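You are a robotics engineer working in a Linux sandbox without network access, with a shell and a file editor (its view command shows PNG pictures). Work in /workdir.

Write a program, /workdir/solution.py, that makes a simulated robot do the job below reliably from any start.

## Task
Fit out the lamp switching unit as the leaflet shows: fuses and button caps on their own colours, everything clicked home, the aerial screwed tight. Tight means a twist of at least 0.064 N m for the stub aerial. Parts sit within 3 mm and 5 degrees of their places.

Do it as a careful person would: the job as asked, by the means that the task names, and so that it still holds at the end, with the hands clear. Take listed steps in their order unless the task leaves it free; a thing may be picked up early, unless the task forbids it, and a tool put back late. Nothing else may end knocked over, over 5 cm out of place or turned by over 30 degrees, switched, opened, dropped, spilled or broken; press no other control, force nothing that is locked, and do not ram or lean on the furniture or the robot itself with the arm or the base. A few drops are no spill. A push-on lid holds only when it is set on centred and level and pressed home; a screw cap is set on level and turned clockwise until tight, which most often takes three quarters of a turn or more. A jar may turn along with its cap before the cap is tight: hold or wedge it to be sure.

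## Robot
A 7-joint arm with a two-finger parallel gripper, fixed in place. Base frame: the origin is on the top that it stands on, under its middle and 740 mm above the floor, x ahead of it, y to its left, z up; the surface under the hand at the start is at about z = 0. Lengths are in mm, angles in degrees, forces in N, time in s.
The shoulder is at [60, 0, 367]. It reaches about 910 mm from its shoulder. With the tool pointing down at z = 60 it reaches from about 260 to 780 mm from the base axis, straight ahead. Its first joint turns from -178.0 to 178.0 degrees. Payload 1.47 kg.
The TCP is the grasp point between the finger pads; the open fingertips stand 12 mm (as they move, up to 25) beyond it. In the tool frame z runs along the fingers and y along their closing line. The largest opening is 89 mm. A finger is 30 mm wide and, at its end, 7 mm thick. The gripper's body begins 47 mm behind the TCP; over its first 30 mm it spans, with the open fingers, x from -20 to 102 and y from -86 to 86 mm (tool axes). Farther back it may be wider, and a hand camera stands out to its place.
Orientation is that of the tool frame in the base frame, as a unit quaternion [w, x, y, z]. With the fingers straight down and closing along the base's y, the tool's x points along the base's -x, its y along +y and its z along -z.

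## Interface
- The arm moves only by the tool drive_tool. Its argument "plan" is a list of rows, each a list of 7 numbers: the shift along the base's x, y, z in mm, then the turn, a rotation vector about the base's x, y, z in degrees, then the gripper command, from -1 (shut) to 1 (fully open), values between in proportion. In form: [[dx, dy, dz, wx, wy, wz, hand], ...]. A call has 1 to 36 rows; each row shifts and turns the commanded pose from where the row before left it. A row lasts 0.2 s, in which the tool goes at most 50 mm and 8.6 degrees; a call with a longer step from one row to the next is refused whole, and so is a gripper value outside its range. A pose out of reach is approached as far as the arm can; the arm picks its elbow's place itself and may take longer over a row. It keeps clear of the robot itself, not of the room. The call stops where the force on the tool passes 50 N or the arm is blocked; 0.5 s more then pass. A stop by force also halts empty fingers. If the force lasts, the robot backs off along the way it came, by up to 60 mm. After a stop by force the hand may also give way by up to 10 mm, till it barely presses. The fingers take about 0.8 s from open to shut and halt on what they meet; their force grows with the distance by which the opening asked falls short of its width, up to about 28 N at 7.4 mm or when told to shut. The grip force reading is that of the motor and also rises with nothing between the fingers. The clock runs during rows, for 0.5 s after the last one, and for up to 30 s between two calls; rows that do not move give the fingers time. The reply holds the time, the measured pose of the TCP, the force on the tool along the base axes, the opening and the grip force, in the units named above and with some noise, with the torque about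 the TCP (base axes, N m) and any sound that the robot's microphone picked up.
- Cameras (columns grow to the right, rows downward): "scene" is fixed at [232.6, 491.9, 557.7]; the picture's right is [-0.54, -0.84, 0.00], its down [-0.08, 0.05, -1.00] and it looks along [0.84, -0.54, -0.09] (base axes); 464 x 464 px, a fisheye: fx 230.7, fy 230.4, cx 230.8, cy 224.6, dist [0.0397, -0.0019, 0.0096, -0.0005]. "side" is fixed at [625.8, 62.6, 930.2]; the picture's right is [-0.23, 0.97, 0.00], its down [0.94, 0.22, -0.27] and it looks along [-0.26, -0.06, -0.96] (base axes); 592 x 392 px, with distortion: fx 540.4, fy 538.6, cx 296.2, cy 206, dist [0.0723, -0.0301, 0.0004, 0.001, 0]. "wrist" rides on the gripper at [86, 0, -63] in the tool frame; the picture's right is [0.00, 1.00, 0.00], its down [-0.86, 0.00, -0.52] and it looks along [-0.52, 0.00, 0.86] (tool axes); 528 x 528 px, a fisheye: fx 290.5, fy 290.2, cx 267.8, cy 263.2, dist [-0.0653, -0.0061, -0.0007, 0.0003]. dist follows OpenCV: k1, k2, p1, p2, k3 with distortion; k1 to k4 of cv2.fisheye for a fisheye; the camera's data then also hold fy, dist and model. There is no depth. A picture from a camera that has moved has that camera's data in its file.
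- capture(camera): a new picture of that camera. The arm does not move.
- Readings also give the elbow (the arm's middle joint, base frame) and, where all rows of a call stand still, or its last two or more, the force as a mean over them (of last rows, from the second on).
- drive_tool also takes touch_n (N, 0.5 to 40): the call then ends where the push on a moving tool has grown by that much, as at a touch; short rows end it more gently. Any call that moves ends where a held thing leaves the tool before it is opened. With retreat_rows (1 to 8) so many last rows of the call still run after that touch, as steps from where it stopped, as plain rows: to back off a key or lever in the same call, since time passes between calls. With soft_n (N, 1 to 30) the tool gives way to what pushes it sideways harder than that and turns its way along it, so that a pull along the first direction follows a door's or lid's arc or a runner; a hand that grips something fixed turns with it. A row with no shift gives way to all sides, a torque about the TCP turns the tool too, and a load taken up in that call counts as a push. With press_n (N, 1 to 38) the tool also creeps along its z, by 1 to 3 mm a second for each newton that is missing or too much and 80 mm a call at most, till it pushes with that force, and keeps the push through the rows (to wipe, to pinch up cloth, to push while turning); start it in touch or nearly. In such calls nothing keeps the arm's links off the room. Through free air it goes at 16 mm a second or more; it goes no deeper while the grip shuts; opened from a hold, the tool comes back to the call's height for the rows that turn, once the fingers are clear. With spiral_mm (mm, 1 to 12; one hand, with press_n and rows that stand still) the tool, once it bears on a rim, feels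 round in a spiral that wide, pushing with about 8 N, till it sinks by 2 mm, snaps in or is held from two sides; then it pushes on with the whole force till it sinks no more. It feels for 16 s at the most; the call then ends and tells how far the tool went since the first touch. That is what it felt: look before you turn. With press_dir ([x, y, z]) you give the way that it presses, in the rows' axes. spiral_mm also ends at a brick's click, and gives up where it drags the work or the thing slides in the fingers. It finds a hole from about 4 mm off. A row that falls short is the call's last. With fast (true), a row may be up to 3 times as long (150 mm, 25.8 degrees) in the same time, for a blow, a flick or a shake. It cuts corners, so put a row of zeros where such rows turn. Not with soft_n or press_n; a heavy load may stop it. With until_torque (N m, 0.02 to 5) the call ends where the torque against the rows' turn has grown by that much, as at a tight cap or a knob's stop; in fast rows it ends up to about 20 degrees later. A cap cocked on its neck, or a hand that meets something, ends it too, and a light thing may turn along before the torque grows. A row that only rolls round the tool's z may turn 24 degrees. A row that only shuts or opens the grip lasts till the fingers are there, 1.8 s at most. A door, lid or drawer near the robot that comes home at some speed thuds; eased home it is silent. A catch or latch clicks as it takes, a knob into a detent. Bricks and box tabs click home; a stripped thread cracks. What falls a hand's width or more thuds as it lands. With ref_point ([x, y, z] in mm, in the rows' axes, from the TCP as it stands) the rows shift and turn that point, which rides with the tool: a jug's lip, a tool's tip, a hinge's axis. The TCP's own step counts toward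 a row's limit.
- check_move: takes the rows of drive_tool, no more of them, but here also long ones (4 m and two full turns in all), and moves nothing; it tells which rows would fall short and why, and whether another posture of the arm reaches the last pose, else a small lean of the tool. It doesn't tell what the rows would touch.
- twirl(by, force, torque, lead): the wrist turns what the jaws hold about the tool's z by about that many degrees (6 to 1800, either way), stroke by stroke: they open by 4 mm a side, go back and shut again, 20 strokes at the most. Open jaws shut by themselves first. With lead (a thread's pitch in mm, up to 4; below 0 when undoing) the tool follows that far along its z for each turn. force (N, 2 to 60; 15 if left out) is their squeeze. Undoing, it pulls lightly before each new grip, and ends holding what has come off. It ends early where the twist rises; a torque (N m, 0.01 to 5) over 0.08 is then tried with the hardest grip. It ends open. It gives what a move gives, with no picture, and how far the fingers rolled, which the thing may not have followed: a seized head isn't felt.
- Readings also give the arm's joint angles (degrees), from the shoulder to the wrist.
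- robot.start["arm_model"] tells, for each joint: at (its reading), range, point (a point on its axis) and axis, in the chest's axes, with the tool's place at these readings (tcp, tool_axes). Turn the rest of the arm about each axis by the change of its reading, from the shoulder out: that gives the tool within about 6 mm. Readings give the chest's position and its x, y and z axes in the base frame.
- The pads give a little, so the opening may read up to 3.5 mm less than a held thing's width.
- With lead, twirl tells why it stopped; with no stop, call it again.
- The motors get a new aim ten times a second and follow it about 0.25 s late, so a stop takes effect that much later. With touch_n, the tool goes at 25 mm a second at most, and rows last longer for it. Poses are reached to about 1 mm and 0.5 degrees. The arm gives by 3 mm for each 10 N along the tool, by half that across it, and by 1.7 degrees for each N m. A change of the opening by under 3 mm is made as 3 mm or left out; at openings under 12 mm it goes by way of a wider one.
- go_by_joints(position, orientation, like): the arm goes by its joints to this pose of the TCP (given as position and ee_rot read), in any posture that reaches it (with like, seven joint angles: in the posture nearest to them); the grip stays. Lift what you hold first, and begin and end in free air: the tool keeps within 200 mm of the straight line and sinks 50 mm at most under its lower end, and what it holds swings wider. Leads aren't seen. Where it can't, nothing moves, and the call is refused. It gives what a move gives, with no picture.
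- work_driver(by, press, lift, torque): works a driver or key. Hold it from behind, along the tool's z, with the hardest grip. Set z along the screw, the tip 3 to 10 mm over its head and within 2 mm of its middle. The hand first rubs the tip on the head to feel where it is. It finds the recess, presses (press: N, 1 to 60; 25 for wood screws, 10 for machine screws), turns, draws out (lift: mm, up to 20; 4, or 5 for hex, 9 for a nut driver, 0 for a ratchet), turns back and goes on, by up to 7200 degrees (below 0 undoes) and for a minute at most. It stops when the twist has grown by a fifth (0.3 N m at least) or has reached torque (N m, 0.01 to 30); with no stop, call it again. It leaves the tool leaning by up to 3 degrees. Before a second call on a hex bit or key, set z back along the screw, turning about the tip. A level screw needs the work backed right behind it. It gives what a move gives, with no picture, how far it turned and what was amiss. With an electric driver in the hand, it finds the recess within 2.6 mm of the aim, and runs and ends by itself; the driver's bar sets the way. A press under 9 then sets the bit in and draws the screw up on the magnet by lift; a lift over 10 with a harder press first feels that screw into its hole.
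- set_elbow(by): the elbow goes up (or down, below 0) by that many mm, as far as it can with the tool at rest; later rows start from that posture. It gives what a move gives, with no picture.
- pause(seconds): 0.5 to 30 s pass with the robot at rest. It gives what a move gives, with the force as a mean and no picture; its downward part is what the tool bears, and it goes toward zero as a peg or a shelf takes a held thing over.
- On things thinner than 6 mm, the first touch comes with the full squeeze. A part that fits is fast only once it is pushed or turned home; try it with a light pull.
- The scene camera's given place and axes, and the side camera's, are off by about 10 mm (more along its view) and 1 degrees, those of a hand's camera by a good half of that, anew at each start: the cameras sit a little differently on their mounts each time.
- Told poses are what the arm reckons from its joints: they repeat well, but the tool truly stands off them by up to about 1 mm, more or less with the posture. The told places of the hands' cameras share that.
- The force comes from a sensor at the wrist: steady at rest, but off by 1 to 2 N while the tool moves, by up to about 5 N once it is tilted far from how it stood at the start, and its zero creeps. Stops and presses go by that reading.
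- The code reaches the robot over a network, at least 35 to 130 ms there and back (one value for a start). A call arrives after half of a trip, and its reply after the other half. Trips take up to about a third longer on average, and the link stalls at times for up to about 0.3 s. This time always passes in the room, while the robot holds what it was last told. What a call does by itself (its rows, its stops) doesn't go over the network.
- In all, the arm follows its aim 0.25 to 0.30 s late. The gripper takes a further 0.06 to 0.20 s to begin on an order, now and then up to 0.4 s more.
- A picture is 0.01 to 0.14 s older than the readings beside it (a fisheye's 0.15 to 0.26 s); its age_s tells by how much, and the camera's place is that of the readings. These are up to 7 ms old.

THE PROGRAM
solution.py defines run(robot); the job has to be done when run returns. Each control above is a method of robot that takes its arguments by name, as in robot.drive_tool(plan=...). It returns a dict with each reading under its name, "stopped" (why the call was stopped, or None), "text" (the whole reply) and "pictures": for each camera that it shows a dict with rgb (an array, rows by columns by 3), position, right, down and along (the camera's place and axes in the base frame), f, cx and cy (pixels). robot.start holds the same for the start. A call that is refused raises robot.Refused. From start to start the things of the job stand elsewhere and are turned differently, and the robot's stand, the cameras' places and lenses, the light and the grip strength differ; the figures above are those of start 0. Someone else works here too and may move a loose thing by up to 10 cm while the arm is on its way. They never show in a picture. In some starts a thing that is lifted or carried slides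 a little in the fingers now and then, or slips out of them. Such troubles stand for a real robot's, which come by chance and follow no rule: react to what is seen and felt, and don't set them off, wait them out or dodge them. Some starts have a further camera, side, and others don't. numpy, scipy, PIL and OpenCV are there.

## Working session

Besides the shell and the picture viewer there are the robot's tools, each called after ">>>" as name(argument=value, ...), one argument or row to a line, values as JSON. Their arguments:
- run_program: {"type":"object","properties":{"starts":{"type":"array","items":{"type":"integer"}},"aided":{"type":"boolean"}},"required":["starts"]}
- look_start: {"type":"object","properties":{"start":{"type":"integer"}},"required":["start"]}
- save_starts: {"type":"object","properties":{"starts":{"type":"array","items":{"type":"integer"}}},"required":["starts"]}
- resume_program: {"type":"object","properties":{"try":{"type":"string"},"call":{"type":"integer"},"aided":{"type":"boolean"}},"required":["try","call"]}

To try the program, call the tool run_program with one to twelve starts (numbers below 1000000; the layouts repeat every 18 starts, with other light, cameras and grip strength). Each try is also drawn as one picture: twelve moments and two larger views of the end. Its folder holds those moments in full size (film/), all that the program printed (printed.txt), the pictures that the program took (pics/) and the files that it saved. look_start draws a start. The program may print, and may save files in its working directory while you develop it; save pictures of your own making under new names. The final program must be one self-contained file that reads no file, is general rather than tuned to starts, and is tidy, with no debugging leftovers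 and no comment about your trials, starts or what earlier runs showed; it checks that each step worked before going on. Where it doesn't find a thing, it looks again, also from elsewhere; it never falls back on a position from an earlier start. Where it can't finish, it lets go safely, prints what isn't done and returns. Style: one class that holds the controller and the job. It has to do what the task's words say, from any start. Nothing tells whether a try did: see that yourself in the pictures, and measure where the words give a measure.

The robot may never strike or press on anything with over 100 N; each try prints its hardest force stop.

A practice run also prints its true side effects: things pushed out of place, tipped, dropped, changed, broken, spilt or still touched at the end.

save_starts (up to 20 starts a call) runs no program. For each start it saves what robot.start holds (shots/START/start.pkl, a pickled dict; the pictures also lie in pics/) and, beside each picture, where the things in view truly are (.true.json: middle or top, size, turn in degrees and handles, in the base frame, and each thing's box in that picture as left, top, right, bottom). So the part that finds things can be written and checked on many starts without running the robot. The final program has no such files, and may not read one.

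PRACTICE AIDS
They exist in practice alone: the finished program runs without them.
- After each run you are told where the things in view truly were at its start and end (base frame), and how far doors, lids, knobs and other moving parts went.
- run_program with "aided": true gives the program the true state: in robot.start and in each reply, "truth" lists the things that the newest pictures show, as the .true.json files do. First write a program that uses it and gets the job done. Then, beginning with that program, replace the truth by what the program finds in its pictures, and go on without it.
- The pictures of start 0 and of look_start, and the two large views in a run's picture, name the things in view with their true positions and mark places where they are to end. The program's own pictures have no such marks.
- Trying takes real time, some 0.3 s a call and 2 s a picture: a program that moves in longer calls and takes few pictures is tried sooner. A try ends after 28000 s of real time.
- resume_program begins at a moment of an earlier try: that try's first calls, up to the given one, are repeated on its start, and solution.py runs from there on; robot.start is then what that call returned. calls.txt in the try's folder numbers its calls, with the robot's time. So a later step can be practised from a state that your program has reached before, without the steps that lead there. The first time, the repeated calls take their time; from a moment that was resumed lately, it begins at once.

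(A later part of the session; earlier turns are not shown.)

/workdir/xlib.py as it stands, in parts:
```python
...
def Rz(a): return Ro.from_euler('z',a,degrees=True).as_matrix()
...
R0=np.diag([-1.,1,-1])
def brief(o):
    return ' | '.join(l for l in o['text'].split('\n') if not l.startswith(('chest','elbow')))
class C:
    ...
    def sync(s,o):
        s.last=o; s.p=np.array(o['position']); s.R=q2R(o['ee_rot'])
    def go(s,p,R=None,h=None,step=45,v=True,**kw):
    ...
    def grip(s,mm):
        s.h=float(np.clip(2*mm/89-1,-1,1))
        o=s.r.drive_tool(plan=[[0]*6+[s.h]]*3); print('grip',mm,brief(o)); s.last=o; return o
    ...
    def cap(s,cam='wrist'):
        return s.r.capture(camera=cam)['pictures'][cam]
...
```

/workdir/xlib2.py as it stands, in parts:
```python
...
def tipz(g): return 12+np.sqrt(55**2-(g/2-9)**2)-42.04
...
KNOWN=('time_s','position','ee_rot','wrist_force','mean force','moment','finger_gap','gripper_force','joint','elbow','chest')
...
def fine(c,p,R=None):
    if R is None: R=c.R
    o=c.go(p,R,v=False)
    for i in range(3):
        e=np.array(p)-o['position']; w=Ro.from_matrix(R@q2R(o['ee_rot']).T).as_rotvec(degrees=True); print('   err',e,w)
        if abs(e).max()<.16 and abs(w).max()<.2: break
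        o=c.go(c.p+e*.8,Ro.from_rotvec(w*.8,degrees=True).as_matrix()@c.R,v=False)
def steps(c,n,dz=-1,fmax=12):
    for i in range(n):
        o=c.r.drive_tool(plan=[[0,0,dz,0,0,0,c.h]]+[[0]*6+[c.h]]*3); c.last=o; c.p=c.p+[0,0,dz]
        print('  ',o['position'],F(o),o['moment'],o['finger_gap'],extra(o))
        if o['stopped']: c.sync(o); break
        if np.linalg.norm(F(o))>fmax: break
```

```bash
cd /workdir; cat tools.py; echo ------; cat geo.py; echo ------; cat m1.py; echo ------; cat m2.py; echo -----; cat show.py
```

```text
import numpy as np, cv2, json, pickle
from PIL import Image
def sheet(ims, cols, out, labels=None):
    h=max(i.shape[0] for i in ims); w=max(i.shape[1] for i in ims)
    rows=(len(ims)+cols-1)//cols
    S=np.zeros((rows*h,cols*w,3),np.uint8)
    for k,i in enumerate(ims):
        if i.ndim==2: i=np.dstack([i]*3)
        i=np.ascontiguousarray(i.astype(np.uint8))
        if labels: cv2.putText(i,str(labels[k]),(4,16),0,0.55,(255,255,0),1,cv2.LINE_AA)
        S[k//cols*h:k//cols*h+i.shape[0],k%cols*w:k%cols*w+i.shape[1]]=i
    Image.fromarray(S).save(out)
def rd(p): return np.array(Image.open(p).convert('RGB'))
def things(s):
    T={}
    import glob
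    for f in glob.glob(f'/workdir/shots/{s}/pics/*.true.json'):
        for t in json.load(open(f))['things']:
            T[(t['name'],tuple(t['centre']))]=t
    return list(T.values())
class Cam:
    def __init__(s,d):
        if isinstance(d,str):
            s.rgb=rd(d.replace('.json','.png')); d=json.load(open(d.replace('.png','.json')))
        else: s.rgb=d['rgb']
        s.p=np.array(d['position'],float); s.R=np.array([d['right'],d['down'],d['along']],float).T
        u,_,v=np.linalg.svd(s.R); s.R=u@v
        s.K=np.array([[d['f'],0,d['cx']],[0,d['fy'],d['cy']],[0,0,1.]]); s.D=np.array(d['dist'],float); s.fish=d['model']=='fisheye'
    def proj(s,P):
        P=np.asarray(P,float); X=(P.reshape(-1,3)-s.p)@s.R
        if s.fish:
            r=np.hypot(X[:,0],X[:,1])+1e-12; t=np.arctan2(r,X[:,2]); t2=t*t
            td=t*(1+t2*(s.D[0]+t2*(s.D[1]+t2*(s.D[2]+t2*s.D[3]))))
            uv=X[:,:2]*(td/r)[:,None]*[s.K[0,0],s.K[1,1]]+s.K[:2,2]
        else: uv=cv2.projectPoints(X,np.zeros(3),np.zeros(3),s.K,s.D)[0][:,0]
        return uv.reshape(P.shape[:-1]+(2,))
    def ortho(s,o,ex,ey,w,h,k):
        xs=(np.arange(int(w*k))+.5)/k-w/2; ys=h/2-(np.arange(int(h*k))+.5)/k
        P=np.asarray(o)+xs[None,:,None]*np.asarray(ex)+ys[:,None,None]*np.asarray(ey)
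        uv=s.proj(P).astype(np.float32)
        return cv2.remap(s.rgb,uv[...,0],uv[...,1],cv2.INTER_CUBIC)
def grid(im,k,step,col=(255,255,0)):
    im=im.copy(); h,w=im.shape[:2]
    for v in np.arange(-1000,1001,step):
        x=int(w/2+v*k); y=int(h/2-v*k)
        if 0<=x<w: im[:,x]=im[:,x]*.7+np.array(col)*.3; cv2.putText(im,str(v),(x+1,10),0,.33,col,1)
        if 0<=y<h: im[y]=im[y]*.7+np.array(col)*.3; cv2.putText(im,str(v),(0,y-1),0,.33,col,1)
    return im
------
"""dev: generic edge fit of convex-solid models"""
import numpy as np, cv2
from scipy.optimize import least_squares
from scipy.spatial.transform import Rotation as Ro
from tools import *
def rect(a,b): return np.array([[a,-b],[a,b],[-a,b],[-a,-b]])/2.
def circ(d,n=24,ph=0): t=np.arange(n)*2*np.pi/n+ph; return np.c_[np.cos(t),np.sin(t)]*d/2
def solid(mat,lo,z0,z1,at=(0,0),hi=None,use=True):
    hi=lo if hi is None else hi; n=len(lo)
    return (mat,np.r_[np.c_[lo+at,np.full(n,z0)],np.c_[hi+at,np.full(n,z1)]],use)
COL=dict(green=(35,90,55),black=(22,22,26),blue=(35,70,190),white=(215,215,220),orange=(210,95,35),purple=(100,45,150),red=(165,30,35),yellow=(190,160,30),
  table=(75,105,145),grey=(160,160,168),brass=(160,120,30),stem=(190,190,190),metal=(130,132,140),rack=(85,85,92),term=(55,150,95))
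class Topo:
    def __init__(s,solids):
        s.mat=[x[0] for x in solids]; E=[];F=[];s.fs=[];o=0
        for k,(m,V,use) in enumerate(solids):
            n=len(V)//2; f=len(F); s.fs.append(f)
            F+=[(o,o+2,o+1),(o+n,o+n+1,o+n+2)]+[(o+i,o+(i+1)%n,o+n+i) for i in range(n)]
            if use:
                for i in range(n):
                    j=(i+1)%n
                    E+=[(o+i,o+j,f,f+2+i,k),(o+n+i,o+n+j,f+1,f+2+i,k),(o+j,o+n+j,f+2+i,f+2+j,k)]
            o+=2*n
        s.E=np.array(E); s.F=np.array(F); s.vs=np.concatenate([[k]*len(x[1]) for k,x in enumerate(solids)])
    def planes(s,V):
        N=np.cross(V[s.F[:,1]]-V[s.F[:,0]],V[s.F[:,2]]-V[s.F[:,0]]); N/=np.linalg.norm(N,axis=1)[:,None]
        return N,np.sum(N*V[s.F[:,0]],1)
    def cast(s,N,D,o,dirs):
        den=dirs@N.T; num=D-N@o
        with np.errstate(all='ignore'): t=num/den
        tin=np.maximum.reduceat(np.where(den<0,t,-1e9),s.fs,axis=1); tout=np.minimum.reduceat(np.where(den>0,t,1e9),s.fs,axis=1)
        return np.where((tin<tout)&(tin>0),tin,np.inf)
    def samples(s,V,cam,gap=3.):
        N,D=s.planes(V); front=N@cam.p>D
        E=s.E[front[s.E[:,2]]!=front[s.E[:,3]]]
        L=np.linalg.norm(cam.proj(V[E[:,0]])-cam.proj(V[E[:,1]]),axis=1); n=np.round(L/gap).astype(int); n=np.clip(n,L>1.0,40)
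        e=np.repeat(E,n,axis=0); t=np.concatenate([(np.arange(k)+.5)/k for k in n if k])
        Lr=np.repeat(L,n); ok=(Lr<12)|((t*Lr>2)&((1-t)*Lr>2))
        A,B=V[e[:,0]],V[e[:,1]]; P=A+(B-A)*t[:,None]
        d=P-cam.p; r=np.linalg.norm(d,axis=1); d/=r[:,None]
        m=np.cross(d,B-A); m/=np.linalg.norm(m,axis=1)[:,None]
        cen=np.array([V[s.vs==k].mean(0) for k in range(len(s.mat))])
        m*=np.sign(np.sum(m*(P-cen[e[:,4]]),1))[:,None]
        px=r[:,None]/290
        ti=s.cast(N,D,cam.p,d-m*.3/290); ok&=(ti.argmin(1)==e[:,4])|(ti.min(1)>r-.05)
        ti2=s.cast(N,D,cam.p,d-m*2/290); ok&=np.array(s.mat)[ti2.argmin(1)]==np.array(s.mat)[e[:,4]]; ok&=np.isfinite(ti2.min(1))
        M=np.array(s.mat+['table'])
        def mat(k):
            to=s.cast(N,D,cam.p,d+m*k/290); return M[np.where(np.isfinite(to.min(1)),to.argmin(1),-1)]
        out=mat(.3); ok&=(out==mat(2.2))&(out!=M[e[:,4]])
        uv=cam.proj(P); tg=cam.proj(P+(B-A)*1e-3)-uv; tg/=np.linalg.norm(tg,axis=1)[:,None]+1e-12
        nr=np.c_[tg[:,1],-tg[:,0]]; nr*=np.sign(np.sum(nr*(cam.proj(P+m*.1)-uv),1))[:,None]
        ok&=(np.hypot(uv[:,0]-266,uv[:,1]-263)<262)&(uv>6).all(1)&(uv<522).all(1)&~cam.hidden(uv)
        return dict(i=e[ok,0],j=e[ok,1],t=t[ok],uv=uv[ok],n=nr[ok],mi=M[e[ok,4]],mo=out[ok],k=e[ok,4])
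def measure(cam,S,rng,gamma=1.0):
    img=(cam.rgb/255.).astype(np.float32)**gamma
    s=np.arange(-rng-4,rng+4.01,.25); tg=np.c_[S['n'][:,1],-S['n'][:,0]]
    prof=0
    for o in (-1,0,1):
        Q=(S['uv'][:,None]+s[None,:,None]*S['n'][:,None]+o*tg[:,None]).astype(np.float32)
        prof=prof+cv2.remap(img,Q[...,0],Q[...,1],cv2.INTER_LINEAR)/3
    d=np.array([np.subtract(COL[b],COL[a]) for a,b in zip(S['mi'],S['mo'])],float)
    W=np.eye(3)-.6/3
    d=d@W; d/=np.linalg.norm(d,axis=1)[:,None]
    g=np.einsum('nsc,nc->ns',(prof[:,8:]**(1/gamma)-prof[:,:-8]**(1/gamma))@W,d); sg=s[4:-4]
    sc=g*np.exp(-.5*(sg/(1.2*rng))**2)*(abs(sg)<=rng); k=sc.argmax(1)+4; a=np.arange(len(k))
    seg=prof[a[:,None],k[:,None]+np.arange(-9,10)]
    ci,co=seg[:,:2].mean(1),seg[:,-2:].mean(1); dc=co-ci; c2=np.sum(dc*dc,1)+1e-9
    al=np.einsum('nsc,nc->ns',seg-ci[:,None],dc)/c2[:,None]
    off=s[k]+(0.5-al.mean(1))*19*.25
    w=np.clip(g[a,k-4]/.08,0,1)*(abs(off-s[k])<1)
    return S['uv']+off[:,None]*S['n'],w
def draw(cam,S,k=3,tgt=None,w=None):
    im=cv2.resize(cam.rgb,None,fx=k,fy=k,interpolation=cv2.INTER_CUBIC)
    for p in S['uv']: cv2.circle(im,tuple(np.round(((p+.5)*k-.5)*8).astype(int)),7,(0,255,255),-1,cv2.LINE_AA,3)
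    return im
CP=np.array([86,0,-63.]); CR=np.array([[0,1,0],[-.8556,0,-.5175],[-.5175,0,.8556]]).T
class WCam(Cam):
    def __init__(s,d):
        Cam.__init__(s,d); s.p0,s.R0=s.p.copy(),s.R.copy()
        s.tR=s.R0@CR.T; s.tp=s.p0-s.tR@CP; s.mask=True
    def set(s,he,dv=np.zeros(6)):
        s.R=Ro.from_rotvec(np.radians(dv[3:])).as_matrix()@s.tR@Ro.from_rotvec(np.radians(he[3:])).as_matrix()@CR; s.p=s.p0+s.tR@he[:3]+dv[:3]
    def hidden(s,uv): return (uv[:,1]>312)&s.mask
def fit(model,P,free,cams,he,rngs=(14,9,6,4,3,2,2),fit_he=True,dvs=None,dv_sig=(.4,.06),gamma=1.0,bias=False,sig={},quiet=False):
    """model(P)->solids in world. returns P, he, dvs"""
    topo=Topo(model(P)); nv=len(cams); dvs=np.zeros((nv,6)) if dvs is None else dvs; P=dict(P); P0=dict(P)
    def unpack(x):
        Q=dict(P); Q.update(zip(free,x)); n=len(free)
        return Q,x[n:n+6],x[n+6:].reshape(-1,6)
    verts=lambda Q:np.concatenate([a[1] for a in model(Q)])
    x=np.r_[[P[k] for k in free],he,dvs.ravel()]; he0=he.copy(); dv0=dvs.copy()
    for rng in rngs:
        Q,he,dvs=unpack(x); V=verts(Q); SS=[]
        for c,dv in zip(cams,dvs):
            c.set(he,dv); S=topo.samples(V,c); S['tg'],S['w']=measure(c,S,rng,gamma); SS.append(S)
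        def one(V,c,S,he,dv):
            c.set(he,dv); X=V[S['i']]+(V[S['j']]-V[S['i']])*S['t'][:,None]
            return np.sum((c.proj(X)-S['tg'])*S['n'],1)
        def res(x):
            Q,he,dvs=unpack(x); V=verts(Q)
            return np.concatenate([one(V,c,S,he,dv) for c,S,dv in zip(cams,SS,dvs)])
        w0=np.concatenate([S['w'] for S in SS]); vid=np.concatenate([[i]*len(S['w']) for i,S in enumerate(SS)]); n=len(free)+6
        r=res(x); J=np.zeros((len(r),len(x)))
        for i in range(n):
            e=np.zeros(len(x)); e[i]=1e-3; J[:,i]=(res(x+e)-r)/1e-3
        for i in range(6):
            e=np.zeros(len(x)); e[n+i::6]=1e-3; J[np.arange(len(r)),n+6*vid+i]=(res(x+e)-r)/1e-3
        sg=np.r_[[sig.get(k,5) for k in free],[6,6,6,.7,.7,.7] if fit_he else [1e-4]*6,np.tile(np.repeat(dv_sig,3),nv)]
        xm=np.r_[[P0[k] for k in free],np.zeros(6) if fit_he else he0,np.zeros(6*nv)]
        dx=np.zeros(len(x))
        for it in range(8):
            rr=r+J@dx; w=w0/(1+(rr/max(.3,rng/5))**2)/ (0.6**2*max(1,rng/3)**2)
            H=J.T@(J*w[:,None])+np.diag(1/sg**2); dx=-np.linalg.solve(H,J.T@(w*r)+(x-xm)/sg**2)
        x=x+dx; rr=r+J@dx
        if not quiet: print(rng,len(r),'mad',np.median(abs(rr[w0>.5])).round(3),end='; ')
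    Q,he,dvs=unpack(x); sd=np.sqrt(np.diag(np.linalg.inv(H)))
    for c,dv in zip(cams,dvs): c.set(he,dv)
    if not quiet:
        print(); print(' '.join(f'{k}={Q[k]:.2f}({s:.2f})' for k,s in zip(free,sd))); print('he',he.round(2),sd[len(free):n].round(2))
    o=0
    for S in SS: S['r']=rr[o:o+len(S['w'])]; o+=len(S['w'])
    return Q,he,dvs,SS
def place(solids,R,p): return [(m,V@R.T+p,u) for m,V,u in solids]
------
from geo import *
from xlib import Rz
import glob,pickle
P=dict(X=313,Y=-137,yaw=47.4,zb=8,u0=-81,pitch=57.8,vr=32,vf=-9,vb=-45,dd=30,pw=35.6,ph=16,fw=25,fh=11,fz=11,rw=34,rh=27,rz=9,bw=13,bz=6,sd=6,sz=14,
 ur=89,vra=-23,qw=26,qh=38,qz=7,uj=88,vj=44,jd=6,jz=12,hd=10,hz=3,tv=62,tw=22,th=10,tz=12,cw=246,ch=158,cz=12,ct=2.5,Bw=236,Bh=148)
def unit(P):
    g=type('o',(),P); z=g.zb; S=[solid('green',rect(g.Bw,g.Bh),z-1.6,z,use=False)]
    for i,(a,b) in enumerate((('purple','blue'),('red','white'),('yellow','orange'))):
        u=g.u0+i*g.pitch
        S+=[solid(a,rect(g.pw,g.ph),z,z+.05,(u,g.vf)),solid(b,circ(g.dd,32),z,z+.05,(u,g.vb)),solid('black',rect(g.fw,g.fh),z,z+g.fz,(u,g.vf)),
            solid('black',rect(g.rw,g.rh),z,z+g.rz,(u,g.vr)),solid('black',rect(g.bw,g.bw),z,z+g.bz,(u,g.vb)),solid('stem',circ(g.sd,16),z+g.bz,z+g.sz,(u,g.vb)),
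            solid('term',rect(g.tw,g.th),z,z+g.tz,(u,g.tv),use=False)]
    S+=[solid('black',rect(g.qw,g.qh),z,z+g.qz,(g.ur,g.vra)),solid('brass',circ(g.jd,16),z+g.hz,z+g.jz,(g.uj,g.vj)),solid('brass',circ(g.hd,6),z,z+g.hz,(g.uj,g.vj),use=False)]
    S+=[solid('grey',rect(g.cw,g.ct),z-8,z-8+g.cz,(0,k*(g.ch-g.ct)/2)) for k in (-1,1)]+[solid('grey',rect(g.ct,g.ch),z-8,z-8+g.cz,(k*(g.cw-g.ct)/2,0)) for k in (-1,1)]
    S+=[solid('grey',rect(g.cw-1,g.ch-1),z-8,z-6,use=False)]
    return place(S,Rz(g.yaw),[g.X,g.Y,0])
if __name__=='__main__':
    G=[k for k in P if k not in ('tv','tw','th','tz','hd','hz','Bw','Bh','ct')]
    f=sorted(glob.glob('runs/005_start0/pics/*wrist.json'))[22:]
    cams=[WCam(x) for x in f]
    he=np.array([8.3,-1,-6,0,-.4,0])
    P1,he1,dv,SS=fit(unit,P,['X','Y','yaw'],cams,he,rngs=(9,6),sig=dict(X=.5,Y=.5,yaw=.5,zb=1),dv_sig=(.1,.02))
    P1,he1,dv,SS=fit(unit,P1,[k for k in G if k!='zb'],cams,he1,rngs=(6,6,4,4,3,2,2),sig=dict(X=.5,Y=.5,yaw=.5))
    f=sorted(glob.glob('runs/006_start0/pics/*wrist.json'))[9:]
    cams2=[WCam(x) for x in f]
    for XY in ((313,-137),(296,-207)):
        for c in cams2:
            Q=dict(P1,X=XY[0],Y=XY[1]); Q,_,_,S=fit(unit,Q,['X','Y','yaw'],[c],he1,rngs=(9,6,4),fit_he=False,quiet=True); print(np.round([Q['X'],Q['Y'],Q['yaw'],np.median(abs(S[0]['r'])),S[0]['w'].mean()],2),end=' ')
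        print()
    pickle.dump((P1,he1),open('tmp/m1.pkl','wb'))
    sheet([draw(cams[i],SS[i],2)[:700,100:950] for i in (1,2,5,6)],2,'tmp/a.png')
------
from m1 import *
from xlib import Rx,Ry
P1,he1=pickle.load(open('tmp/m1.pkl','rb'))
G=[k for k in P if k not in ('tv','tw','th','tz','hd','hz','Bw','Bh','ct')]
cams2=[WCam(x) for x in sorted(glob.glob('runs/006_start0/pics/*wrist.json'))[9:]]
cams=[WCam(x) for x in sorted(glob.glob('runs/005_start0/pics/*wrist.json'))[22:]]
for gam in (1.6,2.2):
    Q,he,dv,SS=fit(unit,dict(P1,X=296.5,Y=-207.1),G,cams2,he1,rngs=(4,3,2,2),gamma=gam,dv_sig=(.3,.04))
print(dv.round(2))
Q1,he2,dv,SS=fit(unit,dict(P1,zb=Q['zb']),[k for k in G if k!='zb'],cams,he,rngs=(4,3,2,2),gamma=2.2,dv_sig=(.3,.04))
f=sorted(glob.glob('runs/005_start0/pics/*wrist.json'))[1:22]
def lying(S,g,h): return place(place(S,Rx(90),[0,0,0]),Rz(g.yaw),[g.X,g.Y,h])
def relay(P):
    g=type('o',(),P); return lying([solid('black',rect(g.bw,g.bt),-g.L/2,-g.L/2+g.b),solid('blue',rect(g.w,g.t),-g.L/2+g.b,g.L/2)],g,g.h)
def fuse(col):
    def m(P):
        g=type('o',(),P); return lying([solid(col,rect(g.w,g.t),-g.L/2+g.b,g.L/2)]+[solid('metal',rect(g.bw,g.bt),-g.L/2,-g.L/2+g.b,(k*g.bx,0)) for k in (-1,1)],g,g.h)
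    return m
def cap(P):
    g=type('o',(),P); return place([solid('blue',circ(g.d,32),0,g.h,hi=circ(g.d2,32))],np.eye(3),[g.X,g.Y,0])
def aerial(P):
    g=type('o',(),P); S=[solid('brass',circ(g.nd),0,g.nl),solid('black',circ(g.d0),g.nl,g.l1,hi=circ(g.d1)),solid('black',circ(g.d1),g.l1,g.l2,hi=circ(g.d2)),solid('black',circ(g.d2),g.l2,g.L,hi=circ(g.d3))]
    return place(place(S,np.eye(3),[0,0,-27]),Rz(g.yaw)@Rx(94),[g.X,g.Y,g.h])
def radio(P):
    g=type('o',(),P); return place([solid('black',rect(g.pw,g.pl),0,g.z0),solid('red',rect(g.w,g.l),g.z0,g.z1),solid('metal',rect(g.sw,g.sl),g.z1,g.sz,(0,g.sy)),solid('black',rect(g.cw,g.cw),g.z1,g.z1+1,(0,g.cy))],Rz(g.yaw),[g.X,g.Y,0])
ims=[]
def go(name,m,P,idx,fix=()):
    print('==',name); cs=[WCam(f[i]) for i in idx]; best=None
    for dy in ((0,180) if 'yaw' in P else (0,)):
        Q=dict(P); 
        if dy: Q['yaw']+=dy
        Q,_,_,SS=fit(m,Q,[k for k in ('X','Y','yaw') if k in P],cs,he,rngs=(6,4),fit_he=False,quiet=True,gamma=2.2,sig=dict(X=.5,Y=.5,yaw=1))
        sc=np.mean(np.concatenate([S['w']*(abs(S['r'])<2) for S in SS]))
        if best is None or sc>best[0]: best=(sc,Q)
    Q,_,dv,SS=fit(m,best[1],[k for k in P if k not in fix],cs,he,rngs=(5,4,3,2,2),fit_he=False,gamma=2.2,dv_sig=(.3,.03),sig={k:1 for k in P})
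    for c,S in zip(cs,SS):
        u,v=S['uv'].mean(0); r=70; ims.append(cv2.getRectSubPix(draw(c,S,2),(280,280),(2*u,2*v)))
go('relay',relay,dict(X=560,Y=-147,yaw=-13,h=10.5,bw=28,bt=21,L=35,b=8,w=28,t=21),(0,5,10),('h',))
go('purple',fuse('purple'),dict(X=510,Y=-110,yaw=-44,h=2.6,w=19,t=5.2,L=19.5,b=7,bw=5.2,bt=.8,bx=4.7),(1,6,11),('h','bt'))
go('red',fuse('red'),dict(X=564,Y=-232,yaw=79,h=2.6,w=19,t=5.2,L=19.5,b=7,bw=5.2,bt=.8,bx=4.7),(2,7,12),('h','bt'))
go('aerial',aerial,dict(X=502,Y=-254,yaw=-106,h=5.6,nd=14,nl=9,d0=12,l1=24,d1=11,l2=52,d2=7.5,L=54,d3=5),(3,8,13),('l1','l2'))
go('cap',cap,dict(X=384,Y=74,d=20,d2=20,h=13),(4,9,14))
go('radio',radio,dict(X=665,Y=-149,yaw=-42,pw=19,pl=31,z0=7,w=24,l=40,z1=8.6,sw=16,sl=16,sz=11.5,sy=-8,cw=7,cy=10),(16,18,20))
sheet(ims,6,'tmp/a.png')
pickle.dump((Q1,he),open('tmp/m2.pkl','wb'))
-----
import sys,glob
from tools import *
# usage: show.py run first last [crop x0 y0 w h scale cols]
run=glob.glob(f'runs/{int(sys.argv[1]):03d}_*')[0]
f=sorted(glob.glob(run+'/pics/*wrist.png')); a,b=int(sys.argv[2]),int(sys.argv[3]); f=f[a:b]
x,y,w,h,k,cols=map(float,sys.argv[4:10]) if len(sys.argv)>4 else (0,0,528,528,.6,5)
sheet([cv2.resize(rd(p)[int(y):int(y+h),int(x):int(x+w)],None,fx=k,fy=k,interpolation=cv2.INTER_CUBIC if k>1 else cv2.INTER_AREA) for p in f],int(cols),'tmp/a.png',[p.split('/')[-1][:-10] for p in f])
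```

View /workdir/tmp/a.png

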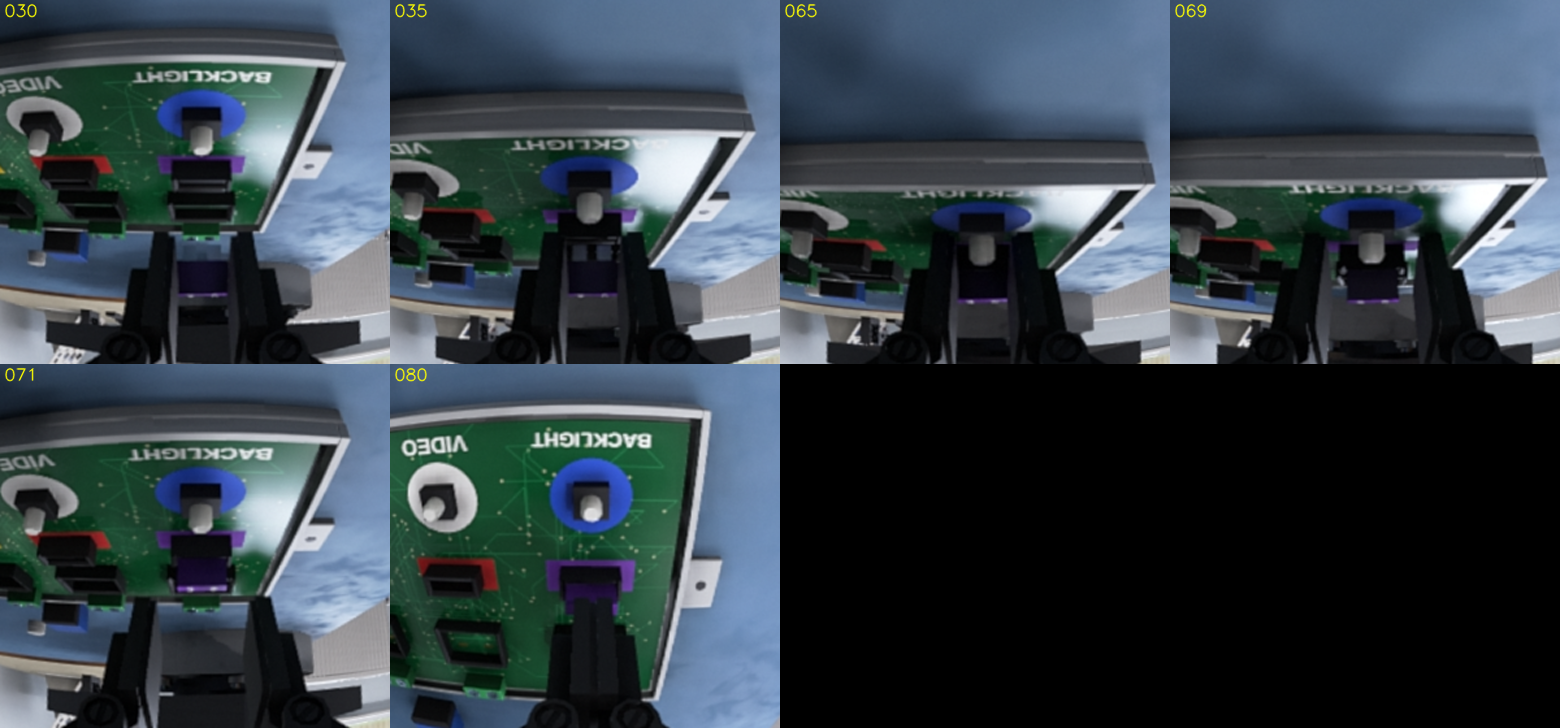

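```bash
cd /workdir; ls runs runs/009_start0 runs/009_start0/pics start0/pics; cat runs/009_start0/printed.txt | cut -c1-260 | tail -60; cat kin.py
```

```text
runs:
002_start0
004_start0
005_start0
006_start0
007_start0
008_start0
009_start0

runs/009_start0:
calls.txt
film
film.png
pics
printed.txt
solution.py

runs/009_start0/pics:
024_wrist.json
024_wrist.png
030_wrist.json
030_wrist.png
035_wrist.json
035_wrist.png
065_wrist.json
065_wrist.png
069_wrist.json
069_wrist.png
071_wrist.json
071_wrist.png
080_wrist.json
080_wrist.png

start0/pics:
000_scene.json
000_scene.png
000_side.json
000_side.png
000_wrist.json
000_wrist.png
[ 0.17 24.8  30.04]
home [ 282.39 -220.88   38.04]
   err [-0.31 -0.88 -0.36] [-0.15  0.35 -0.06]
   err [-0.11 -0.08  0.64] [-0.04 -0.35 -0.02]
   err [-0.01  0.12 -0.46] [ 0.23  0.05 -0.05]
   err [-0.61 -0.48  0.34] [-0.15  0.35 -0.06]
   err [-0.11  0.12 -0.86] [-0.01 -0.36  0.08]
   err [-0.11  0.42  0.34] [-0.15  0.35 -0.06]
   [281.7, -220.4, 48.6] [-0.14 -0.14 -0.13] [0.03, -0.02, -0.03] 18.7 []
   [281.7, -220.4, 48.6] [-0.13 -0.12 -0.13] [0.02, -0.01, -0.02] 18.7 []
   [281.8, -220.4, 47.2] [-0.2  -0.07  0.04] [0.02, -0.03, -0.02] 18.7 []
   [282.3, -220.4, 46.9] [1.38 0.96 1.59] [0.07, -0.05, -0.08] 18.7 []
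   [282.4, -220.2, 45.4] [0.83 0.86 2.9 ] [0.08, -0.01, -0.06] 18.7 []
   [282.4, -220.2, 45.4] [0.77 0.9  2.97] [0.08, -0.01, -0.07] 18.7 []
   [282.3, -220.3, 44.6] [0.01 1.15 5.54] [0.12, 0.08, -0.04] 18.7 []
   [282.4, -220.3, 44.5] [0.02 1.24 6.48] [0.15, 0.08, -0.06] 18.7 []
   [282.4, -220.3, 43.4] [-0.16  1.37  6.88] [0.14, 0.07, -0.05] 18.7 []
   [282.4, -220.4, 43.0] [-0.3   1.51  8.53] [0.17, 0.12, -0.04] 18.7 []
   [282.5, -220.6, 42.3] [-0.62  1.56 10.96] [0.26, 0.17, -0.06] 18.7 []
   [282.6, -220.7, 42.0] [-0.66  1.54 11.95] [0.27, 0.2, -0.05] 18.7 []
   [283.6, -221.1, 41.1] [ 0.17  0.76 13.08] [0.26, 0.19, -0.05] 18.7 []
   [283.9, -221.5, 40.8] [ 1.43  0.56 14.33] [0.26, 0.21, -0.05] 18.7 []
   [283.5, -221.5, 39.2] [ 1.34  0.71 12.82] [0.22, 0.16, -0.06] 18.7 []
   [283.6, -221.5, 39.1] [ 1.19  0.87 15.03] [0.27, 0.19, -0.06] 18.7 []
   [283.5, -221.5, 38.8] [ 0.63  1.21 17.58] [0.31, 0.25, -0.05] 18.7 []
   [283.5, -221.6, 37.7] [ 0.46  1.31 18.56] [0.33, 0.27, -0.04] 18.7 []
   [283.5, -221.6, 37.3] [ 0.17  1.56 20.56] [0.38, 0.3, -0.04] 18.7 []
   [283.5, -221.5, 37.3] [-0.01  1.67 21.58] [0.38, 0.31, -0.04] 18.7 []
   [283.5, -221.6, 37.3] [-0.75  2.11 24.96] [0.38, 0.28, -0.04] 18.7 []
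   [283.5, -221.6, 37.2] [-1.49  2.57 28.3 ] [0.42, 0.29, -0.05] 18.7 []
   [283.5, -221.6, 37.2] [-2.23  3.03 31.61] [0.39, 0.3, -0.02] 18.7 []
go [ 281.7 -220.8   37.5] time_s: 69.6 | position: [283.2, -221.4, 37.7] | ee_rot: [-0.102, 0.893, -0.351, -0.263] | wrist_force: [3.7, -0.2, 0.1] | mean force: [3.72, -0.08, 0.17] | moment: [0.0, -0.09, -0.07] | finger_gap: 18.7 | gripper_force: 28.0 | joint 
grip 30 time_s: 71.2 | position: [282.0, -220.0, 37.4] | ee_rot: [-0.103, 0.891, -0.351, -0.267] | wrist_force: [-0.1, -0.1, -0.2] | mean force: [0.69, -0.08, -0.19] | moment: [0.01, -0.02, -0.02] | finger_gap: 29.9 | gripper_force: 0.1 | joint angles: [-83.0,
go [ 281.7 -220.8   67.5] time_s: 72.5 | position: [282.2, -220.4, 67.9] | ee_rot: [-0.103, 0.892, -0.351, -0.267] | wrist_force: [-0.2, -0.1, 0.0] | mean force: [-0.25, 0.12, 0.5] | moment: [0.01, -0.03, -0.01] | finger_gap: 29.9 | gripper_force: 0.1 | joint 
go [ 264.2 -204.    78. ] time_s: 74.7 | position: [264.1, -203.1, 77.9] | ee_rot: [-0.003, 0.932, -0.363, 0.001] | wrist_force: [-0.2, -0.1, 0.2] | mean force: [-0.04, -0.09, 0.41] | moment: [0.0, -0.05, -0.01] | finger_gap: 29.9 | gripper_force: 0.0 | joint 
grip 0 time_s: 76.5 | position: [264.2, -203.2, 77.9] | ee_rot: [-0.003, 0.932, -0.363, 0.001] | wrist_force: [-0.3, -0.1, 0.2] | mean force: [-0.28, -0.02, 0.12] | moment: [0.0, -0.06, -0.01] | finger_gap: 0.0 | gripper_force: 22.5 | joint angles: [-97.0, 10.
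   err [-0.59 -0.71 -0.3 ] [-0.28  0.23  0.1 ]
   err [ 0.11 -0.01 -0.4 ] [ 0.11 -0.04  0.1 ]
   err [ 0.11 -0.01  0.5 ] [ 0.11 -0.04  0.1 ]
import numpy as np, pickle
from scipy.spatial.transform import Rotation as Ro
def fk_dh(q):
    q=np.radians(q)
    al=np.radians([0,-90,90,90,90,90,-90]); a=[0,0,0,52.5,77.5,0,76]; d=[0,0,293,0,342.5,0,97+150]
    T=np.eye(4); T[:3,3]=[60,0,367]; out=[]
    for i in range(7):
        ca,sa,c,s=np.cos(al[i]),np.sin(al[i]),np.cos(q[i]),np.sin(q[i])
        T=T@np.array([[c,-s,0,a[i]],[s*ca,c*ca,-sa,-sa*d[i]],[s*sa,c*sa,ca,ca*d[i]],[0,0,0,1]])
        out.append(T)
    return out
if __name__=='__main__':
    np.set_printoptions(precision=3,suppress=True)
    for s in (0,1,11):
        d=pickle.load(open(f'shots/{s}/start.pkl','rb')); m=d['arm_model']
        P=np.array(m['point']); A=np.array(m['axis'])
        print(m['at'],m['range'])
        for i in range(6):
            n=np.cross(A[i],A[i+1]); print(i,'ang',np.degrees(np.arccos(A[i]@A[i+1])).round(2),'a',((P[i+1]-P[i])@n).round(2),'dist',np.linalg.norm(P[i+1]-P[i]).round(2), 'along', ((P[i+1]-P[i])@A[i+1]).round(2))
        print(np.array(m['tcp'])-P[6])
```

View /workdir/start0/pics/000_side.png

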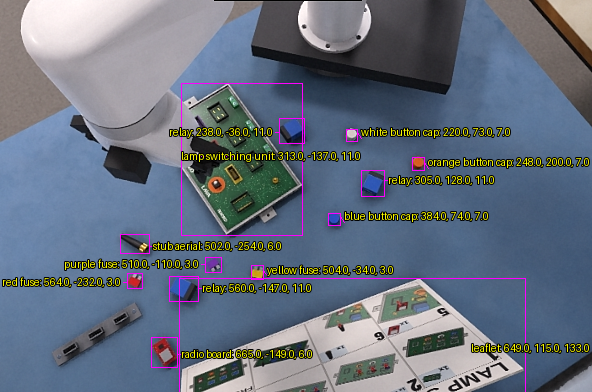

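View /workdir/start0/pics/000_wrist.png

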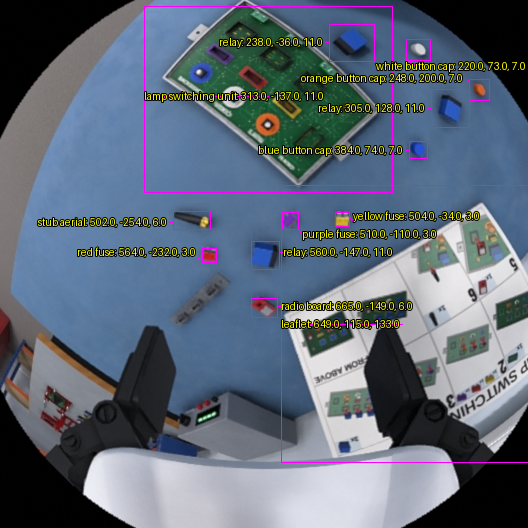

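View /workdir/start0/pics/000_scene.png

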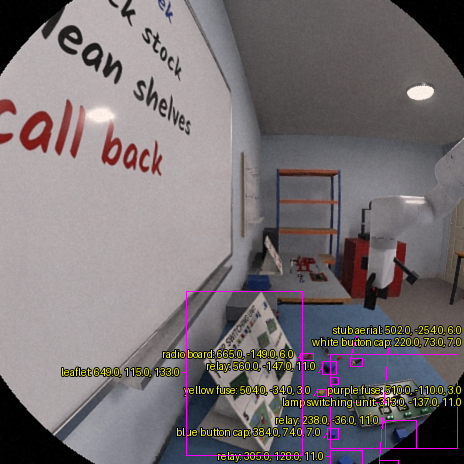

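```bash
cd /workdir; tail -5 runs/009_start0/calls.txt | cut -c1-200; cat > x1.py <<'EOF'
def run(robot):
    c=C(robot); c.h=-1
    print(robot.start['text'])
    o=robot.drive_tool(plan=[[0,0,-1,0,0,0,-1]]*14,touch_n=2); print(brief(o)); c.sync(o)
    steps(c,22,fmax=36); c.cap()
    c.go(c.p+[0,0,40]); c.grip(60); c.cap()
EOF
cat xlib.py xlib2.py x1.py > solution.py
```

```text
60 77.7 s drive_tool
61 78.9 s drive_tool
62 80.1 s drive_tool
63 81.4 s drive_tool
64 81.4 s capture
```

>>> resume_program(
  try="009_start0",
  call=46,
  aided=true,
)

```text
start 0: the program ran to its end; ended at 81 s after 16 calls; force stops 0; side effects: none; picture: runs/010_start0/film.png
truly, at the start (base frame, mm): lamp switching unit middle [313.0, -137.0, 11.0], turned 47.0 degrees; relay middle [238.0, -36.0, 11.0], turned -134.0 degrees; relay middle [305.0, 128.0, 11.0], turned 77.0 degrees; relay middle [560.0, -147.0, 11.0], turned -13.0 degrees; purple fuse middle [510.0, -110.0, 3.0], turned -44.0 degrees; red fuse middle [564.0, -232.0, 3.0], turned 79.0 degrees; yellow fuse middle [504.0, -34.0, 3.0], turned 89.0 degrees; blue button cap middle [384.0, 74.0, 7.0], turned 19.0 degrees; white button cap middle [220.0, 73.0, 7.0], turned -3.0 degrees; orange button cap middle [248.0, 200.0, 7.0], turned -37.0 degrees; radio board middle [665.0, -149.0, 6.0], turned -42.0 degrees; stub aerial middle [502.0, -254.0, 6.0], turned -106.0 degrees; leaflet middle [649.0, 115.0, 133.0], turned -57.0 degrees
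truly, at the end (base frame, mm): lamp switching unit middle [312.0, -137.0, 11.0], turned 47.0 degrees; relay middle [238.0, -36.0, 11.0], turned -134.0 degrees; relay middle [305.0, 128.0, 11.0], turned 77.0 degrees; relay middle [560.0, -147.0, 11.0], turned -13.0 degrees; purple fuse middle [271.0, -161.0, 14.0], turned 51.0 degrees; red fuse middle [564.0, -232.0, 3.0], turned 79.0 degrees; yellow fuse middle [504.0, -34.0, 3.0], turned 89.0 degrees; blue button cap middle [384.0, 74.0, 7.0], turned 19.0 degrees; white button cap middle [220.0, 73.0, 7.0], turned -3.0 degrees; orange button cap middle [248.0, 200.0, 7.0], turned -37.0 degrees; radio board middle [665.0, -149.0, 6.0], turned -42.0 degrees; stub aerial middle [502.0, -254.0, 6.0], turned -106.0 degrees
time_s: 61.2
position: [283.6, -221.6, 37.8]
ee_rot: [-0.104, 0.891, -0.349, -0.271]
wrist_force: [0.4, 1.4, 18.7]
mean force: [0.46, 1.31, 18.56]
moment: [0.33, 0.27, -0.04]
finger_gap: 18.7
gripper_force: 27.5
joint angles: [-82.9, 41.4, 36.8, 126.5, -30.0, 59.0, 21.5]
elbow: [119.0, -220.1, 558.9]
joints allow a turn about the tool's z of: [220.0, -220.0]
chest position: [-0.1, 0.1, 367.0]
chest axes: [[1.0, 0.0, 0.0002], [0.0, 1.0, -0.0001], [-0.0002, 0.0001, 1.0]]
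time_s: 62.5 | position: [283.4, -221.5, 37.7] | ee_rot: [-0.104, 0.892, -0.351, -0.266] | wrist_force: [2.7, -0.1, 0.9] | moment: [0.0, -0.08, -0.08] | finger_gap: 18.7 | gripper_force: 27.8 | joint angles: [-83.0, 41.0, 36.7, 127.1, -29.9, 58.2, 21.4] | joints allow a turn about the tool's z of: [220.0, -220.0] | stopped in row 4: the force on the tool changed by as much as was asked; the commanded pose now lies on the row's line, as far along as the tool got
   [283.4, -221.5, 37.7] [ 3.82 -0.55  2.64] [0.0, -0.06, -0.06] 18.7 []
   [283.4, -221.5, 37.6] [ 3.43 -0.36  5.59] [0.09, 0.01, -0.07] 18.7 []
   [283.4, -221.5, 37.6] [2.73 0.05 8.95] [0.12, 0.05, -0.07] 18.7 []
   [283.5, -221.5, 37.5] [ 1.95  0.48 12.33] [0.19, 0.14, -0.06] 18.7 []
   [283.4, -221.5, 37.3] [-0.44  1.83 16.85] [0.21, 0.11, -0.08] 18.7 []
   [283.4, -221.5, 37.3] [-1.27  2.36 20.34] [0.2, 0.09, -0.09] 18.7 []
   [283.4, -221.5, 37.3] [-2.03  2.82 23.72] [0.22, 0.11, -0.1] 18.7 []
   [283.5, -221.5, 37.3] [-2.74  3.29 27.04] [0.22, 0.11, -0.08] 18.7 []
   [283.5, -221.5, 37.3] [-2.05  2.97 29.66] [0.24, 0.13, -0.09] 18.7 []
   [283.5, -221.3, 37.0] [-4.17  4.25 33.86] [0.22, 0.11, -0.07] 18.7 []
   [283.5, -221.3, 37.0] [-3.47  3.9  36.41] [0.25, 0.14, -0.09] 18.7 []
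go [ 283.4 -221.5   66.7] time_s: 79.5 | position: [281.9, -220.5, 65.7] | ee_rot: [-0.103, 0.892, -0.35, -0.267] | wrist_force: [-0.1, 0.0, -0.2] | mean force: [-0.38, 0.21, 0.64] | moment: [0.0, -0.02, -0.01] | finger_gap: 18.7 | gripper_force: 27.8 | joint angles: [-84.5, 36.0, 39.0, 128.7, -26.3, 60.7, 19.2] | joints allow a turn about the tool's z of: [220.0, -220.0]
grip 60 time_s: 81.3 | position: [281.9, -220.3, 66.2] | ee_rot: [-0.103, 0.892, -0.349, -0.267] | wrist_force: [-0.1, 0.0, 0.0] | mean force: [-0.14, -0.07, -0.07] | moment: [-0.01, -0.03, -0.02] | finger_gap: 60.5 | gripper_force: 0.0 | joint angles: [-84.5, 35.9, 39.0, 128.7, -26.2, 60.7, 19.2] | joints allow a turn about the tool's z of: [220.0, -220.0]
```

>>> resume_program(
  try="009_start0",
  call=64,
  aided=true,
)

```text
start 0: the program ran to its end; ended at 106 s after 18 calls; force stops 0; side effects: none; picture: runs/011_start0/film.png
truly, at the start (base frame, mm): lamp switching unit middle [313.0, -137.0, 11.0], turned 47.0 degrees; relay middle [238.0, -36.0, 11.0], turned -134.0 degrees; relay middle [305.0, 128.0, 11.0], turned 77.0 degrees; relay middle [560.0, -147.0, 11.0], turned -13.0 degrees; purple fuse middle [510.0, -110.0, 3.0], turned -44.0 degrees; red fuse middle [564.0, -232.0, 3.0], turned 79.0 degrees; yellow fuse middle [504.0, -34.0, 3.0], turned 89.0 degrees; blue button cap middle [384.0, 74.0, 7.0], turned 19.0 degrees; white button cap middle [220.0, 73.0, 7.0], turned -3.0 degrees; orange button cap middle [248.0, 200.0, 7.0], turned -37.0 degrees; radio board middle [665.0, -149.0, 6.0], turned -42.0 degrees; stub aerial middle [502.0, -254.0, 6.0], turned -106.0 degrees; leaflet middle [649.0, 115.0, 133.0], turned -57.0 degrees
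truly, at the end (base frame, mm): lamp switching unit middle [313.0, -137.0, 11.0], turned 47.0 degrees; relay middle [238.0, -36.0, 11.0], turned -134.0 degrees; relay middle [305.0, 128.0, 11.0], turned 77.0 degrees; relay middle [560.0, -147.0, 11.0], turned -13.0 degrees; purple fuse middle [264.0, -204.0, 17.0], turned -133.0 degrees; red fuse middle [564.0, -232.0, 3.0], turned 79.0 degrees; yellow fuse middle [504.0, -34.0, 3.0], turned 89.0 degrees; blue button cap middle [384.0, 74.0, 7.0], turned 19.0 degrees; white button cap middle [220.0, 73.0, 7.0], turned -3.0 degrees; orange button cap middle [248.0, 200.0, 7.0], turned -37.0 degrees; radio board middle [665.0, -149.0, 6.0], turned -42.0 degrees; stub aerial middle [502.0, -254.0, 6.0], turned -106.0 degrees
taken
time_s: 84.1 | position: [264.4, -204.0, 54.1] | ee_rot: [0.001, 0.933, -0.359, 0.001] | wrist_force: [0.1, -0.1, 0.9] | moment: [0.01, -0.01, -0.01] | finger_gap: 0.0 | gripper_force: 22.3 | joint angles: [-82.2, 17.1, 24.2, 159.4, -55.4, 8.5, 38.3] | joints allow a turn about the tool's z of: [230.0, -230.0] | stopped in row 10: the force on the tool changed by as much as was asked; the commanded pose now lies on the row's line, as far along as the tool got
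   [264.3, -203.9, 53.9] [-0.68  0.49  5.  ] [0.04, -0.02, 0.01] 0.0 []
   [264.1, -203.9, 53.6] [-1.67  1.02  9.  ] [0.05, 0.01, 0.0] 0.0 []
   [264.1, -203.8, 52.9] [-1.19  0.77  7.21] [0.07, -0.03, 0.0] 0.0 ['heard: snap']
   [264.1, -203.5, 51.6] [-1.39  0.74  7.92] [0.06, -0.02, 0.0] 0.0 []
   [264.2, -203.5, 51.4] [-1.52  0.93  9.92] [0.04, 0.0, 0.0] 0.0 []
   [264.4, -203.7, 51.1] [-1.89  1.56 14.35] [0.06, 0.02, 0.0] 0.0 []
   [264.6, -204.0, 51.1] [-2.55  2.18 19.87] [0.08, 0.04, 0.01] 0.0 []
   [264.8, -204.0, 50.8] [-2.88  2.64 22.41] [0.1, 0.03, 0.01] 0.0 []
   [264.8, -204.0, 50.7] [-1.87  2.42 23.25] [0.1, 0.03, 0.0] 0.0 []
   [264.9, -204.0, 50.7] [-2.3   2.81 27.39] [0.1, 0.04, 0.0] 0.0 []
   [265.3, -204.5, 50.6] [-2.29  2.87 31.02] [0.12, 0.04, 0.01] 0.0 []
   [266.0, -205.7, 50.4] [-2.04  2.68 33.98] [0.11, 0.06, 0.01] 0.0 []
   [266.2, -205.8, 50.3] [-1.7   1.52 36.86] [0.09, 0.03, 0.01] 0.0 []
go [ 264.4 -204.    81.1] time_s: 103.9 | position: [263.9, -204.1, 81.2] | ee_rot: [-0.001, 0.933, -0.36, -0.002] | wrist_force: [-0.2, 0.0, 0.2] | mean force: [-0.16, -0.04, 0.58] | moment: [0.0, -0.05, -0.01] | finger_gap: 0.0 | gripper_force: 22.0 | joint angles: [-96.7, 9.1, 43.2, 163.5, -31.9, 11.8, 19.8] | joints allow a turn about the tool's z of: [180.0, -220.0]
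grip 60 time_s: 105.8 | position: [263.9, -204.1, 81.1] | ee_rot: [-0.001, 0.933, -0.36, -0.002] | wrist_force: [-0.3, -0.1, 0.0] | mean force: [-0.2, -0.1, 0.07] | moment: [0.01, -0.06, 0.0] | finger_gap: 59.6 | gripper_force: 0.0 | joint angles: [-96.6, 9.1, 43.2, 163.4, -32.0, 11.8, 19.8] | joints allow a turn about the tool's z of: [180.0, -220.0]
```

```bash
cd /workdir
cat > x1.py <<'EOF'
def extra(o): return [l for l in o['text'].split('\n') if not l.startswith(KNOWN+('joints allow',))]
def run(robot):
    c=C(robot); c.h=-1
    U=np.array([313.25,-136.65,0]); RU=Rz(47.54)
    R=Rz(137.54)@R0
    pp=U+RU@[-82,-9,0]
    c.go(pp+[0,0,70],R,v=False); c.grip(30)
    fine(c,pp+[0,0,tipz(19)+22.5],R); c.grip(0); c.cap()
    print('pull'); steps(c,14,dz=1,fmax=30); c.cap()
    print('push'); steps(c,24,dz=-1,fmax=22); c.cap()
    print('pull'); steps(c,12,dz=1,fmax=30); c.cap()
    c.grip(30); c.go(c.p+[0,0,60],v=False)
    # cap
    R=Rz(137.54)@R0
    pc=np.array([384.44,74.9,0]); c.go(pc+[0,0,110],R,v=False); c.grip(34); fine(c,pc+[0,0,tipz(20)+4],R); c.cap(); c.grip(0); c.go(pc+[0,0,100],v=False); c.cap()
    pp=U+RU@[-82,-45,0]; c.go(pp+[0,0,100],v=False); fine(c,pp+[0,0,tipz(20)+4+23],R); c.cap()
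    print('push cap'); steps(c,22,dz=-1,fmax=25); c.cap()
    print('pull'); steps(c,10,dz=1,fmax=30); c.grip(34); c.go(c.p+[0,0,60],v=False); c.cap()
EOF
cat xlib.py xlib2.py x1.py > solution.py
```

```text
(no output)
```

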